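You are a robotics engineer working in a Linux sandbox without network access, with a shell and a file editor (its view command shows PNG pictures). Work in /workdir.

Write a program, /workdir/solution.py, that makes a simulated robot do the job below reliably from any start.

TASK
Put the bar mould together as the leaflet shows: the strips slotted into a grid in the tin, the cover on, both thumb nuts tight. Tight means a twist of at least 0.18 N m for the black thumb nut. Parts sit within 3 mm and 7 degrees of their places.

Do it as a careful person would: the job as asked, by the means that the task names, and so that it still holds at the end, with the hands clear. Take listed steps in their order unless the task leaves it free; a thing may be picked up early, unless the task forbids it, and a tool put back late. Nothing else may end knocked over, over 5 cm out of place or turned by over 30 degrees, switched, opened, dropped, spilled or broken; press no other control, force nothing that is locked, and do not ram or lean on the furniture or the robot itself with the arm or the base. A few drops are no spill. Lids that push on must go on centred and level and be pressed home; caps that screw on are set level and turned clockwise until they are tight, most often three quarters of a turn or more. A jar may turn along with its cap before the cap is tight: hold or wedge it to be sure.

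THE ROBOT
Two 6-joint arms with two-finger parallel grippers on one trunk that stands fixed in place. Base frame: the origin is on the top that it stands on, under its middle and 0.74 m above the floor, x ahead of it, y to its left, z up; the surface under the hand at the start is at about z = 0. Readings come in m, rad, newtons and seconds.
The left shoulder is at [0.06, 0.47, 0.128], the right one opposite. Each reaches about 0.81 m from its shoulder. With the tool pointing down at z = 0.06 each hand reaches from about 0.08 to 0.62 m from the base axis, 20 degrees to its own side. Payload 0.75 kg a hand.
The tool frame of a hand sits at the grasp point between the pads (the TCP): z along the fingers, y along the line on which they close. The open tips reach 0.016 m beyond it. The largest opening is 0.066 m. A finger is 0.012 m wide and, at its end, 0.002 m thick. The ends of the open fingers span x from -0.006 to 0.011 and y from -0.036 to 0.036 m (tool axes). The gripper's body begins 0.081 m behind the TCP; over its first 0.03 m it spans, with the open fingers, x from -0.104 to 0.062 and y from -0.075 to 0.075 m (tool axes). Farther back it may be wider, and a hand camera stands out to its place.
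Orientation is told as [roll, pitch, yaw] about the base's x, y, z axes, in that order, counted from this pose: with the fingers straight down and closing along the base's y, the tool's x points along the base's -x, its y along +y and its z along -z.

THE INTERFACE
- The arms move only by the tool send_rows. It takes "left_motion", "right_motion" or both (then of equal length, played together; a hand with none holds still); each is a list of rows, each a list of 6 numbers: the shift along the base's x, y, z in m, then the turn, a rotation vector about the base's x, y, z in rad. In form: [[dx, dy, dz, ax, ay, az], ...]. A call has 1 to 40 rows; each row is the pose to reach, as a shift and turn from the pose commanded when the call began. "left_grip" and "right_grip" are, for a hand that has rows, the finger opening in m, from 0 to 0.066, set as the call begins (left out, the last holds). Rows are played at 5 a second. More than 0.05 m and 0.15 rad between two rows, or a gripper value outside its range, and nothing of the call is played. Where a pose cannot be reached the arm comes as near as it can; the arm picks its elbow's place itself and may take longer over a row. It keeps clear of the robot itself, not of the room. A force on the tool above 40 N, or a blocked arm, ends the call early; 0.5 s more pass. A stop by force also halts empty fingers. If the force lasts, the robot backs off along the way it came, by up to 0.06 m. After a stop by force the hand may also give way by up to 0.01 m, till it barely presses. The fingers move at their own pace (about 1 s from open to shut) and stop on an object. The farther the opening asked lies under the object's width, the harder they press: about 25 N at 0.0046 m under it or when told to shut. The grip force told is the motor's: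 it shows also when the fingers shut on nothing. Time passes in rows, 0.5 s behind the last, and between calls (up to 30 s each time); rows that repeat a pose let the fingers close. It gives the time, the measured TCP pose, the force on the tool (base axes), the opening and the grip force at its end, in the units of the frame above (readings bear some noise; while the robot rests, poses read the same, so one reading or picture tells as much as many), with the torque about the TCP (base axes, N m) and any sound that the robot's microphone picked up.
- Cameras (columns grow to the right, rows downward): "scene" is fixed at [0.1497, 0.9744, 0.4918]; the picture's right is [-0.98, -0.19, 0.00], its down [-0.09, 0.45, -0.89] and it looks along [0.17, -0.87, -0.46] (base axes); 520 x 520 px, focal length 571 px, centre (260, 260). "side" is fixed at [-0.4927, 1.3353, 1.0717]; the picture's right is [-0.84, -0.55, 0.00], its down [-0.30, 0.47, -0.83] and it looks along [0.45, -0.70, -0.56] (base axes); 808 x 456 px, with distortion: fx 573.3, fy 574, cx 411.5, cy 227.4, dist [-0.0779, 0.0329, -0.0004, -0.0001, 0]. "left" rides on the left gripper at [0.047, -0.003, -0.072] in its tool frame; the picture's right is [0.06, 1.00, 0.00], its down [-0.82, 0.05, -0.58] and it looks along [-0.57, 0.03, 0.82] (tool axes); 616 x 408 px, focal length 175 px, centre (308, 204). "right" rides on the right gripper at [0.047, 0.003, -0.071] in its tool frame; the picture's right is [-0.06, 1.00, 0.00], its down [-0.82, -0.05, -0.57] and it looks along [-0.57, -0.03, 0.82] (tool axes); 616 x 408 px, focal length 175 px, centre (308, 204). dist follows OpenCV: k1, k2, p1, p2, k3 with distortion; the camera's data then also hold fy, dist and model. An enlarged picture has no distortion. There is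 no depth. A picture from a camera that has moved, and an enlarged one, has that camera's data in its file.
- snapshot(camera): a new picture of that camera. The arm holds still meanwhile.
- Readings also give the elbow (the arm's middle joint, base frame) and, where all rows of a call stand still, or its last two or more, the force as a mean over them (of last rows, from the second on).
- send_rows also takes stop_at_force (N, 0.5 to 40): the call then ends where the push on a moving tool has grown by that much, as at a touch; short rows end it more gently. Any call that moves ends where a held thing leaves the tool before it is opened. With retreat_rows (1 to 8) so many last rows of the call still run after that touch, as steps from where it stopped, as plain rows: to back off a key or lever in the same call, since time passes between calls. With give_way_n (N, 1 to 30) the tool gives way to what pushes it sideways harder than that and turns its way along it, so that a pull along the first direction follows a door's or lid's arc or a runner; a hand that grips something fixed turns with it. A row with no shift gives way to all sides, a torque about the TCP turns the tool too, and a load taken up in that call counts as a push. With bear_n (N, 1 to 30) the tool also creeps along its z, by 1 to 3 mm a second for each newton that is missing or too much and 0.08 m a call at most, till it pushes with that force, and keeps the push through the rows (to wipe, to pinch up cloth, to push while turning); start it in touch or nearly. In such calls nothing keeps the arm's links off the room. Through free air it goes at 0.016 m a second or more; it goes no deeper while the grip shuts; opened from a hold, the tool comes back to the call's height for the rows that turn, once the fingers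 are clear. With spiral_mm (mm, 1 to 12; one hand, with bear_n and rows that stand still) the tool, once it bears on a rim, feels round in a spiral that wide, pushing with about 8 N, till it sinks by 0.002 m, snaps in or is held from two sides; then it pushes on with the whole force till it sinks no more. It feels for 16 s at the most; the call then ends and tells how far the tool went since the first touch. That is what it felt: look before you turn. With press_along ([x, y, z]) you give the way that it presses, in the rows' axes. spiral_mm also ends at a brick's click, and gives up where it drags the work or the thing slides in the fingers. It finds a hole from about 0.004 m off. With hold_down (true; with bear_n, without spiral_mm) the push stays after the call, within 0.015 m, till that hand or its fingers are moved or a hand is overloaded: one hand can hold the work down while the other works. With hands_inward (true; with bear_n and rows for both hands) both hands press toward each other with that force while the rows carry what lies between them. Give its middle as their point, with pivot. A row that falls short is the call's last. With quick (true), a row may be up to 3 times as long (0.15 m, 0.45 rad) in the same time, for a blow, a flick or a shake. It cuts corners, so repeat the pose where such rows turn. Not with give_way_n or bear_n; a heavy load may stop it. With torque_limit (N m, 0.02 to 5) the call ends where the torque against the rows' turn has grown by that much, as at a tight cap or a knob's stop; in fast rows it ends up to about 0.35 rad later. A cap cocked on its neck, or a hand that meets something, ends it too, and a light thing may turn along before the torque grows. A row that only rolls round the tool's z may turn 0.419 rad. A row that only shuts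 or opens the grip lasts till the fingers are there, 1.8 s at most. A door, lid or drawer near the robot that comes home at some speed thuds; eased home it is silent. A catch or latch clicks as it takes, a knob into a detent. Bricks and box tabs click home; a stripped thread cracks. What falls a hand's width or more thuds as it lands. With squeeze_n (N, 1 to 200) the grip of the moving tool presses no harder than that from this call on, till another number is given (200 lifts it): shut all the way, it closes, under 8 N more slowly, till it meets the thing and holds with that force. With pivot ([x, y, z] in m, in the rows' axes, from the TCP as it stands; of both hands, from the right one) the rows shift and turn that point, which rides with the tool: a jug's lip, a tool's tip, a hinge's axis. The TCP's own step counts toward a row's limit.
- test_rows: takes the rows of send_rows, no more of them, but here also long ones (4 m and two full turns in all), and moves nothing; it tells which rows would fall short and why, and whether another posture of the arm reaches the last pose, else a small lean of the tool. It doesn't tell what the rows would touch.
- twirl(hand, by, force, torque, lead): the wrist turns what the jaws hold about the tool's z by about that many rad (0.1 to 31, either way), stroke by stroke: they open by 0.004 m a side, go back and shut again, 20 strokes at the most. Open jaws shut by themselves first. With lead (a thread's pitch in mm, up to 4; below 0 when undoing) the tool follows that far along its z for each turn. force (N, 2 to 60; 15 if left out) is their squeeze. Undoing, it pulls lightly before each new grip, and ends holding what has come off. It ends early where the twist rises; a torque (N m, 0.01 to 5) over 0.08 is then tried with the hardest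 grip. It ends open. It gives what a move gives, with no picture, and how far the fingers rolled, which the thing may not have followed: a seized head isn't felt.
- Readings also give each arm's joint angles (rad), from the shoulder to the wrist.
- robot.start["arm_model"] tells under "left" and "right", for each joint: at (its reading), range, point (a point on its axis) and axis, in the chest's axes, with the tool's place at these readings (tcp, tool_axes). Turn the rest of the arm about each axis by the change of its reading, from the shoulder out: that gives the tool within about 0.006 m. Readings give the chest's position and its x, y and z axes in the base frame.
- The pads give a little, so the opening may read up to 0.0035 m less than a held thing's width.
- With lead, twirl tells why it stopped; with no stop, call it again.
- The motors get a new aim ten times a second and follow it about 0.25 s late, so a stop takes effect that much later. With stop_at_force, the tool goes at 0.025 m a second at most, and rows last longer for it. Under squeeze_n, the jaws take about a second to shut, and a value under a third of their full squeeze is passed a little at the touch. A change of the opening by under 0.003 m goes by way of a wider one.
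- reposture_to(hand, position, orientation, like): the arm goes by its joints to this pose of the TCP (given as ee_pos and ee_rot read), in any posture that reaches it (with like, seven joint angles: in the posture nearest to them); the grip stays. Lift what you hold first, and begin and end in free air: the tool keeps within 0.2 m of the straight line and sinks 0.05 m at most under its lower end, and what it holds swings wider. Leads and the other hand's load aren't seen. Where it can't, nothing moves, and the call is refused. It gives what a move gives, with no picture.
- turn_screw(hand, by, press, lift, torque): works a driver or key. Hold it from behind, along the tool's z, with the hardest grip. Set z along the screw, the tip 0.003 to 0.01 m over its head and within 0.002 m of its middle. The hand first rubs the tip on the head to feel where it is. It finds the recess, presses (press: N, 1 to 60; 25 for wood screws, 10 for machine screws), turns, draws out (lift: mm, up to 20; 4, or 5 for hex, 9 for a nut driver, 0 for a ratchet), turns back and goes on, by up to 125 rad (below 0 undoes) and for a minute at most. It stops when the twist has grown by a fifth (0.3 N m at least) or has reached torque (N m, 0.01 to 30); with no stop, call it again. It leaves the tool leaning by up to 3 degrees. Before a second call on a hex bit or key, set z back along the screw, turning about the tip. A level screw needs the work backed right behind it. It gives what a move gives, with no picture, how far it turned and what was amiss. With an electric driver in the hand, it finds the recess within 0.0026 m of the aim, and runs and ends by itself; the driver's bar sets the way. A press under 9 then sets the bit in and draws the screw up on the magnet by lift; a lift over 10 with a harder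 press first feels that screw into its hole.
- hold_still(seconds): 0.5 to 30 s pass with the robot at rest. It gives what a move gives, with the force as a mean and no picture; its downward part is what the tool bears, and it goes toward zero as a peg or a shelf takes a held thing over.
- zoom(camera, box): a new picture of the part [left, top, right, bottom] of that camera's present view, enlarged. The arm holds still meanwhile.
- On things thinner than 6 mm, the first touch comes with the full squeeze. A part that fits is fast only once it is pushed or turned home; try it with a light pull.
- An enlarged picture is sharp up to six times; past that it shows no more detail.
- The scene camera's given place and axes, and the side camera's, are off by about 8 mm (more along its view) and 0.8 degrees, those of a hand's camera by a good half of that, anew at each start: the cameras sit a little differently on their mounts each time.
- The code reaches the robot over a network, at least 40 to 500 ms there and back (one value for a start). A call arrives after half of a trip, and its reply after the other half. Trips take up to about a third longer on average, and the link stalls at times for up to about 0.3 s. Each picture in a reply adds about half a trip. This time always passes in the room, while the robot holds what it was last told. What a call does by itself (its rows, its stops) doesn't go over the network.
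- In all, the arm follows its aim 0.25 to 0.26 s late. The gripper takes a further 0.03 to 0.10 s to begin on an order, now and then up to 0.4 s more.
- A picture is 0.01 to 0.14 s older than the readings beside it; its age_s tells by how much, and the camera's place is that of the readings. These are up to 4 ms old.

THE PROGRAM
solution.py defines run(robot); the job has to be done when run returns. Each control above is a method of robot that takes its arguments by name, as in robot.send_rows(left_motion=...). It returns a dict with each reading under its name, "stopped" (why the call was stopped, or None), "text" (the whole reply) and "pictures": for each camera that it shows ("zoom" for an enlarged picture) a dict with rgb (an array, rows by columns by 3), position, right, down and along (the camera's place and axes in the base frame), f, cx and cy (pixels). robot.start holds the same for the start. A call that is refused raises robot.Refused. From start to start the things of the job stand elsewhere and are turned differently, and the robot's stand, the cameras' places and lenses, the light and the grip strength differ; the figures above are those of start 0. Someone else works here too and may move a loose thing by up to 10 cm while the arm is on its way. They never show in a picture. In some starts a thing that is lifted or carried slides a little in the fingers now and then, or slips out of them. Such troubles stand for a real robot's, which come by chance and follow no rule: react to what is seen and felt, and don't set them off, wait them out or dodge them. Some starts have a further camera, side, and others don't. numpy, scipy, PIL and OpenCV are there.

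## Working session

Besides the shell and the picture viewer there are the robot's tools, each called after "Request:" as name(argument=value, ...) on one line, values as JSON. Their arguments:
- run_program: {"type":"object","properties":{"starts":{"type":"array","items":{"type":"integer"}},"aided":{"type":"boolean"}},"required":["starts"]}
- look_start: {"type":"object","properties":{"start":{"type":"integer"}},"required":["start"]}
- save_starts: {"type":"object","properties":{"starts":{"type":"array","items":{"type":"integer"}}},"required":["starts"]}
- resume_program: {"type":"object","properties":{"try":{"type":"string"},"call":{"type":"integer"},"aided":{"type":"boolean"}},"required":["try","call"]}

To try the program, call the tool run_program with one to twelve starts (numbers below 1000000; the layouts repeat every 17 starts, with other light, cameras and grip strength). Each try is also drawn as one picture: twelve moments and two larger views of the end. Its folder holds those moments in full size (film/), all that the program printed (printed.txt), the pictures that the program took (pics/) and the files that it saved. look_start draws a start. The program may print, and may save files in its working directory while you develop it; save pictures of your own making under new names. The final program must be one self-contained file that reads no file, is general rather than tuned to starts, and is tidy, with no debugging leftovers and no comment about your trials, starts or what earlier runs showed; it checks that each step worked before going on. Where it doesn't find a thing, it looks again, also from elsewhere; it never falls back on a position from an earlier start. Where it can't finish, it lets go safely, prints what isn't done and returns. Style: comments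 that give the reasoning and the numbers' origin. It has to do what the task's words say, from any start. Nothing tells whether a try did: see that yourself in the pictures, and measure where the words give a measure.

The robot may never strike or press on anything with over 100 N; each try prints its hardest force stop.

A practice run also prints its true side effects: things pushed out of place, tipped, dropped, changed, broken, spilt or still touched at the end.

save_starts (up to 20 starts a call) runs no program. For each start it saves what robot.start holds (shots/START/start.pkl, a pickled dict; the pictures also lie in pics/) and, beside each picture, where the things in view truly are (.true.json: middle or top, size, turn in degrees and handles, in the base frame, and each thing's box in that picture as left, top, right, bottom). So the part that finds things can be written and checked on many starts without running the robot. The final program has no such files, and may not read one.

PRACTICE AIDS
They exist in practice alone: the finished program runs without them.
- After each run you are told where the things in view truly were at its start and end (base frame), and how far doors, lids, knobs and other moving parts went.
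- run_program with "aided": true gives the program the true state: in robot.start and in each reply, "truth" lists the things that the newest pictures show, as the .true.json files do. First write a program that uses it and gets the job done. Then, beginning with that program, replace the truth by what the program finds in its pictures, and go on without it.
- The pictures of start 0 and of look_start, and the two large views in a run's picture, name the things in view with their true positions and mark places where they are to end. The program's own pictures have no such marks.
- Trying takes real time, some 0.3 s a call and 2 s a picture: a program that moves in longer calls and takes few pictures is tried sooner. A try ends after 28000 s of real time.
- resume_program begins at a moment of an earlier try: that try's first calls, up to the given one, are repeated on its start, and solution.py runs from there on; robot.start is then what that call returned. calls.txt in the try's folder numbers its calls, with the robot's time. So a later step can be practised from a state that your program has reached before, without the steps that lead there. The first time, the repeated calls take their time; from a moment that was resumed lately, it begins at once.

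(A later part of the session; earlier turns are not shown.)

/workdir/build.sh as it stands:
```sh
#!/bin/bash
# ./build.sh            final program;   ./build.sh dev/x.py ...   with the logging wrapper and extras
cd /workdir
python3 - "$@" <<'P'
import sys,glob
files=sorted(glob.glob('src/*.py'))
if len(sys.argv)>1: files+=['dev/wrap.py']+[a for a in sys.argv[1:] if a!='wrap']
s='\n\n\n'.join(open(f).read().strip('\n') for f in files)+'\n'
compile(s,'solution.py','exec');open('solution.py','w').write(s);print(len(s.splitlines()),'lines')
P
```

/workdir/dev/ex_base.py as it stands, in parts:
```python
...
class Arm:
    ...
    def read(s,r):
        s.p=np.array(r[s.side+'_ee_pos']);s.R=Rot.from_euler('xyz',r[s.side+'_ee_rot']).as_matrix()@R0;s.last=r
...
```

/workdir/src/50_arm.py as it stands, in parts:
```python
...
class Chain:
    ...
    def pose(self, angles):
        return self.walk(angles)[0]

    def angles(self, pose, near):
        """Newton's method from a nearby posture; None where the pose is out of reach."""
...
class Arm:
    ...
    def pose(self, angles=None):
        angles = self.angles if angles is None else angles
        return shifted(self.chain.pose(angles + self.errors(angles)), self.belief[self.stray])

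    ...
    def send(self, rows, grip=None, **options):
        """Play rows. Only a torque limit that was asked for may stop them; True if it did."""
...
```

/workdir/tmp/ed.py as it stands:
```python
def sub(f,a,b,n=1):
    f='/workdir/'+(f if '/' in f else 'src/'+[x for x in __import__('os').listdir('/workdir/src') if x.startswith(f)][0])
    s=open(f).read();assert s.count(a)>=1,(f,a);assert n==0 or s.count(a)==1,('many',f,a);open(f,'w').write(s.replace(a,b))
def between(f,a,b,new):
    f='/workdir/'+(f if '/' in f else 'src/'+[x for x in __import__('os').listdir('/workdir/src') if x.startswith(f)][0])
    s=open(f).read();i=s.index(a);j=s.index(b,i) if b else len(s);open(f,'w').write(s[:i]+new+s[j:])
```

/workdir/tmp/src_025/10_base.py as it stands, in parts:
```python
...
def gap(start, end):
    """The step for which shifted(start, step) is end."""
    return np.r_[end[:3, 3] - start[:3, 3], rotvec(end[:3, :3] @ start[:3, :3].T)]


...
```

Request:
run_program(starts=[213,220,1,104,105,139], aided=true)

```text
start 213: the program ran to its end; ended at 40 s after 17 calls; force stops 0; side effects: none; picture: runs/026_start213/film.png
truly, at the start (base frame, m): long slotted strip middle [0.241, 0.4, 0.019], turned -90.0 degrees; long slotted strip middle [0.277, 0.4, 0.019], turned -90.0 degrees; long slotted strip middle [0.313, 0.4, 0.019], turned -90.0 degrees; short slotted strip middle [0.349, 0.4, 0.019], turned -90.0 degrees; short slotted strip middle [0.385, 0.4, 0.019], turned -90.0 degrees; short slotted strip middle [0.421, 0.4, 0.019], turned -90.0 degrees; short slotted strip middle [0.457, 0.4, 0.019], turned -90.0 degrees; short slotted strip middle [0.493, 0.4, 0.019], turned -90.0 degrees; bar mould cover middle [0.248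, -0.127, 0.016], turned 163.0 degrees; black thumb nut middle [0.471, 0.087, 0.008], turned -81.0 degrees; black thumb nut middle [0.241, 0.103, 0.008], turned -29.0 degrees; bar mould tin middle [0.367, 0.135, 0.032], turned -90.0 degrees; leaflet middle [0.621, 0.087, 0.133], turned -92.0 degrees; dark punch middle [0.367, -0.31, 0.032], turned -90.0 degrees; brass stop pin middle [0.302, -0.31, 0.019], turned -90.0 degrees; thick guide pillar middle [0.437, -0.31, 0.054], turned -90.0 degrees
truly, at the end (base frame, m): long slotted strip middle [0.241, 0.4, 0.019], turned -90.0 degrees; long slotted strip middle [0.277, 0.4, 0.019], turned -90.0 degrees; long slotted strip middle [0.313, 0.4, 0.019], turned -90.0 degrees; short slotted strip middle [0.349, 0.4, 0.019], turned -90.0 degrees; short slotted strip middle [0.385, 0.4, 0.019], turned -90.0 degrees; short slotted strip middle [0.421, 0.4, 0.019], turned -90.0 degrees; short slotted strip middle [0.457, 0.4, 0.019], turned -90.0 degrees; short slotted strip middle [0.493, 0.4, 0.019], turned -90.0 degrees; bar mould cover middle [0.248, -0.127, 0.016], turned 163.0 degrees; black thumb nut middle [0.471, 0.087, 0.008], turned -81.0 degrees; black thumb nut middle [0.241, 0.103, 0.008], turned -29.0 degrees; dark punch middle [0.367, -0.37, 0.032], turned -90.0 degrees; brass stop pin middle [0.302, -0.37, 0.019], turned -90.0 degrees; dark punch middle [0.367, -0.31, 0.032], turned -90.0 degrees; round die middle [0.247, -0.465, 0.014], turned -90.0 degrees; thin guide pillar middle [0.437, -0.37, 0.054], turned -90.0 degrees
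left [ 0.17 -0.03  1.46 -0.    1.73  0.16]
[ 0.19 -0.36  1.87 -0.    1.65  0.19] [0.3018, 0.4237, 0.2467] [[0.166, -0.035, 0.0, 1.459, -0.002, 1.731, 0.164], [0.19, -0.358, 0.0, 1.874, -0.002, 1.648, 0.19]]
right [ 1.12  0.9   0.15 -0.    2.11  1.12]
[ 0.19 -0.36  1.88 -0.    1.65  0.2 ] [0.3009, -0.4226, 0.2465] [[1.122, 0.63, 0.0, 0.759, 0.002, 2.192, 1.121], [0.195, -0.358, 0.0, 1.874, 0.0, 1.648, 0.197]]
[0.36 0.4  0.03] 89.93546743374573
calls 18 real 29

start 220: the program ran to its end; ended at 33 s after 16 calls; force stops 0; side effects: none; picture: runs/026_start220/film.png
truly, at the start (base frame, m): long slotted strip middle [0.241, 0.4, 0.019], turned -90.0 degrees; long slotted strip middle [0.277, 0.4, 0.019], turned -90.0 degrees; long slotted strip middle [0.313, 0.4, 0.019], turned -90.0 degrees; short slotted strip middle [0.349, 0.4, 0.019], turned -90.0 degrees; short slotted strip middle [0.385, 0.4, 0.019], turned -90.0 degrees; short slotted strip middle [0.421, 0.4, 0.019], turned -90.0 degrees; short slotted strip middle [0.457, 0.4, 0.019], turned -90.0 degrees; short slotted strip middle [0.493, 0.4, 0.019], turned -90.0 degrees; bar mould cover middle [0.389, -0.147, 0.016], turned 2.0 degrees; black thumb nut middle [0.231, -0.019, 0.008], turned 92.0 degrees; black thumb nut middle [0.217, 0.198, 0.008], turned 89.0 degrees; thin guide pillar middle [0.437, -0.37, 0.054], turned -90.0 degrees; dark punch middle [0.367, -0.37, 0.032], turned -90.0 degrees; thick guide pillar middle [0.437, -0.31, 0.054], turned -90.0 degrees; brass stop pin middle [0.302, -0.37, 0.019], turned -90.0 degrees; dark punch middle [0.367, -0.31, 0.032], turned -90.0 degrees
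truly, at the end (base frame, m): long slotted strip middle [0.241, 0.4, 0.019], turned -90.0 degrees; long slotted strip middle [0.277, 0.4, 0.019], turned -90.0 degrees; long slotted strip middle [0.313, 0.4, 0.019], turned -90.0 degrees; short slotted strip middle [0.349, 0.4, 0.019], turned -90.0 degrees; short slotted strip middle [0.385, 0.4, 0.019], turned -90.0 degrees; short slotted strip middle [0.421, 0.4, 0.019], turned -90.0 degrees; short slotted strip middle [0.457, 0.4, 0.019], turned -90.0 degrees; short slotted strip middle [0.493, 0.4, 0.019], turned -90.0 degrees; bar mould cover middle [0.389, -0.147, 0.016], turned 2.0 degrees; black thumb nut middle [0.231, -0.019, 0.008], turned 92.0 degrees; black thumb nut middle [0.217, 0.198, 0.008], turned 89.0 degrees; dark punch middle [0.367, -0.37, 0.032], turned -90.0 degrees; brass stop pin middle [0.302, -0.37, 0.019], turned -90.0 degrees; dark punch middle [0.367, -0.31, 0.032], turned -90.0 degrees; round die middle [0.247, -0.465, 0.014], turned -90.0 degrees; thin guide pillar middle [0.437, -0.37, 0.054], turned -90.0 degrees
left [ 0.03 -0.21  1.52 -0.    1.84  0.03]
[ 0.19 -0.36  1.88 -0.    1.64  0.19] [0.3012, 0.4236, 0.2465] [[0.031, -0.206, 0.0, 1.522, -0.002, 1.838, 0.03], [0.192, -0.363, 0.0, 1.878, 0.0, 1.644, 0.188]]
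right [-0.   -0.07  1.73 -0.    1.49 -0.  ]
[ 0.19 -0.36  1.88 -0.    1.63  0.19] [0.303, -0.4233, 0.2464] [[0.0, -0.066, 0.0, 1.731, -0.003, 1.491, -0.002], [0.19, -0.361, 0.0, 1.878, -0.002, 1.634, 0.19]]
[0.36 0.41 0.03] 90.18165748615453
calls 17 real 28

start 1: the program ran to its end; ended at 2 s after 2 calls; force stops 0; side effects: none; picture: runs/026_start1/film.png
truly, at the start (base frame, m): long slotted strip middle [0.241, 0.45, 0.019], turned -90.0 degrees; long slotted strip middle [0.277, 0.45, 0.019], turned -90.0 degrees; long slotted strip middle [0.313, 0.45, 0.019], turned -90.0 degrees; short slotted strip middle [0.349, 0.45, 0.019], turned -90.0 degrees; short slotted strip middle [0.385, 0.45, 0.019], turned -90.0 degrees; short slotted strip middle [0.421, 0.45, 0.019], turned -90.0 degrees; short slotted strip middle [0.457, 0.45, 0.019], turned -90.0 degrees; short slotted strip middle [0.493, 0.45, 0.019], turned -90.0 degrees; bar mould cover middle [0.37, -0.118, 0.016], turned 173.0 degrees; black thumb nut middle [0.161, 0.216, 0.008], turned -145.0 degrees; black thumb nut middle [0.496, 0.137, 0.008], turned 48.0 degrees; bar mould tin middle [0.367, 0.185, 0.032], turned -90.0 degrees; dark punch middle [0.367, -0.26, 0.032], turned -90.0 degrees; brass stop pin middle [0.302, -0.26, 0.019], turned -90.0 degrees; thick guide pillar middle [0.437, -0.26, 0.054], turned -90.0 degrees; dark punch middle [0.367, -0.32, 0.032], turned -90.0 degrees
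truly, at the end (base frame, m): long slotted strip middle [0.241, 0.45, 0.019], turned -90.0 degrees; long slotted strip middle [0.277, 0.45, 0.019], turned -90.0 degrees; long slotted strip middle [0.313, 0.45, 0.019], turned -90.0 degrees; short slotted strip middle [0.349, 0.45, 0.019], turned -90.0 degrees; short slotted strip middle [0.385, 0.45, 0.019], turned -90.0 degrees; short slotted strip middle [0.421, 0.45, 0.019], turned -90.0 degrees; short slotted strip middle [0.457, 0.45, 0.019], turned -90.0 degrees; short slotted strip middle [0.493, 0.45, 0.019], turned -90.0 degrees; bar mould cover middle [0.37, -0.118, 0.016], turned 173.0 degrees; black thumb nut middle [0.161, 0.216, 0.008], turned -145.0 degrees; black thumb nut middle [0.496, 0.137, 0.008], turned 48.0 degrees; bar mould tin middle [0.367, 0.185, 0.032], turned -90.0 degrees; dark punch middle [0.367, -0.26, 0.032], turned -90.0 degrees; brass stop pin middle [0.302, -0.26, 0.019], turned -90.0 degrees; thick guide pillar middle [0.437, -0.26, 0.054], turned -90.0 degrees; dark punch middle [0.367, -0.32, 0.032], turned -90.0 degrees
left [ 0.52 -0.21  1.4   0.    1.97  0.51]
[ 0.2  -0.36  1.87  0.    1.65  0.2 ] [0.3009, 0.4218, 0.2469] [[0.515, -0.213, 0.0, 1.398, 0.003, 1.97, 0.513], [0.197, -0.36, 0.0, 1.874, 0.0, 1.648, 0.195]]
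right [1.12 0.8  0.35 0.   2.01 1.12]
~~~~~~^^^^^^^
  File "solution.py", line 1582, in experiment
    a.unfold();print(a.angles,a.reply[a.side+'_ee_pos'],[x[2].get(a.side+'_joint angles') for x in LOG[-2:]])
    ~~~~~~~~^^
  File "solution.py", line 729, in unfold
    self.send([gap(self.command, self.chain.pose(stop + share * np.array([0, -0.3, 0.6, 0, 0, 0])))
    ~~~~~~~~~^^^^^^^^^^^^^^^^^^^^^^^^^^^^^^^^^^^^^^^^^^^^^^^^^^^^^^^^^^^^^^^^^^^^^^^^^^^^^^^^^^^^^^
               for share in np.linspace(0, 1, 7)])
               ^^^^^^^^^^^^^^^^^^^^^^^^^^^^^^^^^^^
  File "solution.py", line 713, in send
    raise Trouble(f"refused: {refusal}") from None
<run_path>.Trouble: refused: row 1 steps farther than a row can; nothing moved

calls 2 real 1

start 104: the program ran to its end; ended at 1 s after 2 calls; force stops 0; side effects: none; picture: runs/026_start104/film.png
truly, at the start (base frame, m): long slotted strip middle [0.241, 0.4, 0.019], turned -90.0 degrees; long slotted strip middle [0.277, 0.4, 0.019], turned -90.0 degrees; long slotted strip middle [0.313, 0.4, 0.019], turned -90.0 degrees; short slotted strip middle [0.349, 0.4, 0.019], turned -90.0 degrees; short slotted strip middle [0.385, 0.4, 0.019], turned -90.0 degrees; short slotted strip middle [0.421, 0.4, 0.019], turned -90.0 degrees; short slotted strip middle [0.457, 0.4, 0.019], turned -90.0 degrees; short slotted strip middle [0.493, 0.4, 0.019], turned -90.0 degrees; bar mould cover middle [0.308, -0.135, 0.016], turned -1.0 degrees; black thumb nut middle [0.251, 0.202, 0.008], turned -87.0 degrees; black thumb nut middle [0.191, 0.079, 0.008], turned 57.0 degrees; bar mould tin middle [0.367, 0.135, 0.032], turned -90.0 degrees; dark punch middle [0.367, -0.31, 0.032], turned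 -90.0 degrees; brass stop pin middle [0.302, -0.31, 0.019], turned -90.0 degrees; leaflet middle [0.627, 0.111, 0.133], turned -88.0 degrees; thick guide pillar middle [0.437, -0.31, 0.054], turned -90.0 degrees
truly, at the end (base frame, m): long slotted strip middle [0.241, 0.4, 0.019], turned -90.0 degrees; long slotted strip middle [0.277, 0.4, 0.019], turned -90.0 degrees; long slotted strip middle [0.313, 0.4, 0.019], turned -90.0 degrees; short slotted strip middle [0.349, 0.4, 0.019], turned -90.0 degrees; short slotted strip middle [0.385, 0.4, 0.019], turned -90.0 degrees; short slotted strip middle [0.421, 0.4, 0.019], turned -90.0 degrees; short slotted strip middle [0.457, 0.4, 0.019], turned -90.0 degrees; short slotted strip middle [0.493, 0.4, 0.019], turned -90.0 degrees; bar mould cover middle [0.308, -0.135, 0.016], turned -1.0 degrees; black thumb nut middle [0.251, 0.202, 0.008], turned -87.0 degrees; black thumb nut middle [0.191, 0.079, 0.008], turned 57.0 degrees; bar mould tin middle [0.367, 0.135, 0.032], turned -90.0 degrees; dark punch middle [0.367, -0.31, 0.032], turned -90.0 degrees; brass stop pin middle [0.302, -0.31, 0.019], turned -90.0 degrees; leaflet middle [0.627, 0.111, 0.133], turned -88.0 degrees; thick guide pillar middle [0.437, -0.31, 0.054], turned -90.0 degrees
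left [ 0.24 -0.31  1.64 -0.    1.82  0.23]
[ 0.19 -0.36  1.87  0.    1.65  0.19] [0.3008, 0.4224, 0.247] [[0.236, -0.305, 0.0, 1.635, -0.002, 1.824, 0.234], [0.195, -0.36, 0.0, 1.874, 0.0, 1.648, 0.194]]
right [1.12 0.79 0.37 0.   2.   1.12]
~~~~~~^^^^^^^
  File "solution.py", line 1582, in experiment
    a.unfold();print(a.angles,a.reply[a.side+'_ee_pos'],[x[2].get(a.side+'_joint angles') for x in LOG[-2:]])
    ~~~~~~~~^^
  File "solution.py", line 729, in unfold
    self.send([gap(self.command, self.chain.pose(stop + share * np.array([0, -0.3, 0.6, 0, 0, 0])))
    ~~~~~~~~~^^^^^^^^^^^^^^^^^^^^^^^^^^^^^^^^^^^^^^^^^^^^^^^^^^^^^^^^^^^^^^^^^^^^^^^^^^^^^^^^^^^^^^
               for share in np.linspace(0, 1, 7)])
               ^^^^^^^^^^^^^^^^^^^^^^^^^^^^^^^^^^^
  File "solution.py", line 713, in send
    raise Trouble(f"refused: {refusal}") from None
<run_path>.Trouble: refused: row 1 steps farther than a row can; nothing moved

calls 2 real 1

start 105: the program ran to its end; ended at 30 s after 16 calls; force stops 0; side effects: none; picture: runs/026_start105/film.png
truly, at the start (base frame, m): long slotted strip middle [0.241, 0.4, 0.019], turned -90.0 degrees; long slotted strip middle [0.277, 0.4, 0.019], turned -90.0 degrees; long slotted strip middle [0.313, 0.4, 0.019], turned -90.0 degrees; short slotted strip middle [0.349, 0.4, 0.019], turned -90.0 degrees; short slotted strip middle [0.385, 0.4, 0.019], turned -90.0 degrees; short slotted strip middle [0.421, 0.4, 0.019], turned -90.0 degrees; short slotted strip middle [0.457, 0.4, 0.019], turned -90.0 degrees; short slotted strip middle [0.493, 0.4, 0.019], turned -90.0 degrees; bar mould cover middle [0.243, -0.135, 0.016], turned -14.0 degrees; black thumb nut middle [0.194, 0.134, 0.008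], turned 177.0 degrees; black thumb nut middle [0.457, -0.128, 0.008], turned 77.0 degrees; bar mould tin middle [0.367, 0.135, 0.032], turned -90.0 degrees; dark punch middle [0.367, -0.31, 0.032], turned -90.0 degrees; brass stop pin middle [0.302, -0.31, 0.019], turned -90.0 degrees; leaflet middle [0.633, 0.093, 0.133], turned -90.0 degrees; thick guide pillar middle [0.437, -0.31, 0.054], turned -90.0 degrees
truly, at the end (base frame, m): long slotted strip middle [0.241, 0.4, 0.019], turned -90.0 degrees; long slotted strip middle [0.277, 0.4, 0.019], turned -90.0 degrees; long slotted strip middle [0.313, 0.4, 0.019], turned -90.0 degrees; short slotted strip middle [0.349, 0.4, 0.019], turned -90.0 degrees; short slotted strip middle [0.385, 0.4, 0.019], turned -90.0 degrees; short slotted strip middle [0.421, 0.4, 0.019], turned -90.0 degrees; short slotted strip middle [0.457, 0.4, 0.019], turned -90.0 degrees; short slotted strip middle [0.493, 0.4, 0.019], turned -90.0 degrees; bar mould cover middle [0.243, -0.135, 0.016], turned -14.0 degrees; black thumb nut middle [0.194, 0.134, 0.008], turned 177.0 degrees; black thumb nut middle [0.457, -0.128, 0.008], turned 77.0 degrees; dark punch middle [0.367, -0.37, 0.032], turned -90.0 degrees; brass stop pin middle [0.302, -0.37, 0.019], turned -90.0 degrees; dark punch middle [0.367, -0.31, 0.032], turned -90.0 degrees; round die middle [0.247, -0.465, 0.014], turned -90.0 degrees; thin guide pillar middle [0.437, -0.37, 0.054], turned -90.0 degrees
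left [ 0.63 -0.2   1.47 -0.    1.89  0.63]
[ 0.19 -0.36  1.87  0.    1.64  0.19] [0.3014, 0.4221, 0.2469] [[0.63, -0.202, 0.0, 1.471, 0.0, 1.887, 0.628], [0.194, -0.36, 0.0, 1.874, 0.003, 1.644, 0.192]]
right [1.12 0.75 0.44 0.   1.97 1.11]
[ 0.19 -0.36  1.88  0.01  1.64  0.19] [0.3009, -0.4216, 0.2463] [[1.117, 0.754, 0.0, 0.445, 0.002, 1.965, 1.114], [0.194, -0.363, 0.0, 1.88, 0.005, 1.641, 0.195]]
[0.37 0.4  0.03] 89.92098970589787
calls 17 real 25

start 139: the program ran to its end; ended at 30 s after 16 calls; force stops 0; side effects: none; picture: runs/026_start139/film.png
truly, at the start (base frame, m): long slotted strip middle [0.241, 0.4, 0.019], turned -90.0 degrees; long slotted strip middle [0.277, 0.4, 0.019], turned -90.0 degrees; long slotted strip middle [0.313, 0.4, 0.019], turned -90.0 degrees; short slotted strip middle [0.349, 0.4, 0.019], turned -90.0 degrees; short slotted strip middle [0.385, 0.4, 0.019], turned -90.0 degrees; short slotted strip middle [0.421, 0.4, 0.019], turned -90.0 degrees; short slotted strip middle [0.457, 0.4, 0.019], turned -90.0 degrees; short slotted strip middle [0.493, 0.4, 0.019], turned -90.0 degrees; bar mould cover middle [0.243, -0.135, 0.016], turned -14.0 degrees; black thumb nut middle [0.194, 0.134, 0.008], turned 177.0 degrees; black thumb nut middle [0.457, -0.128, 0.008], turned 77.0 degrees; bar mould tin middle [0.367, 0.135, 0.032], turned -90.0 degrees; dark punch middle [0.367, -0.31, 0.032], turned -90.0 degrees; brass stop pin middle [0.302, -0.31, 0.019], turned -90.0 degrees; leaflet middle [0.633, 0.093, 0.133], turned -90.0 degrees; thick guide pillar middle [0.437, -0.31, 0.054], turned -90.0 degrees
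truly, at the end (base frame, m): long slotted strip middle [0.241, 0.4, 0.019], turned -90.0 degrees; long slotted strip middle [0.277, 0.4, 0.019], turned -90.0 degrees; long slotted strip middle [0.313, 0.4, 0.019], turned -90.0 degrees; short slotted strip middle [0.349, 0.4, 0.019], turned -90.0 degrees; short slotted strip middle [0.385, 0.4, 0.019], turned -90.0 degrees; short slotted strip middle [0.421, 0.4, 0.019], turned -90.0 degrees; short slotted strip middle [0.457, 0.4, 0.019], turned -90.0 degrees; short slotted strip middle [0.493, 0.4, 0.019], turned -90.0 degrees; bar mould cover middle [0.243, -0.135, 0.016], turned -14.0 degrees; black thumb nut middle [0.194, 0.134, 0.008], turned 177.0 degrees; black thumb nut middle [0.457, -0.128, 0.008], turned 77.0 degrees; dark punch middle [0.367, -0.37, 0.032], turned -90.0 degrees; brass stop pin middle [0.302, -0.37, 0.019], turned -90.0 degrees; dark punch middle [0.367, -0.31, 0.032], turned -90.0 degrees; round die middle [0.247, -0.465, 0.014], turned -90.0 degrees; thin guide pillar middle [0.437, -0.37, 0.054], turned -90.0 degrees
left [ 0.07 -0.33  1.58  0.    1.91  0.07]
[ 0.19 -0.36  1.87  0.    1.65  0.19] [0.3015, 0.4232, 0.2472] [[0.066, -0.335, 0.0, 1.58, 0.002, 1.909, 0.068], [0.188, -0.36, 0.0, 1.874, 0.003, 1.646, 0.188]]
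right [1.12 0.76 0.42 0.   1.98 1.11]
[ 0.2  -0.36  1.88  0.    1.64  0.19] [0.3013, -0.4215, 0.2463] [[1.119, 0.761, 0.0, 0.414, 0.002, 1.981, 1.114], [0.197, -0.358, 0.0, 1.874, 0.002, 1.644, 0.194]]
[0.37 0.41 0.03] 90.91080458501372
calls 17 real 25
```

```bash
cd /workdir && python3 - <<'P'
exec(open('tmp/ed.py').read())
between('50','            stop = self.angles.copy()','        like = np.zeros','''            stop = np.r_[self.angles[:4], self.chain.range[4, 1], self.angles[5]]
            folded = stop + [0, -0.3, 0.6, 0, 0, 0]
            postures = np.r_[np.linspace(self.angles, stop, 6), np.linspace(stop, folded, 7)]
            self.send([gap(self.command, self.chain.pose(angles)) for angles in postures])
''')
P
./build.sh wrap
```

```text
1575 lines
```

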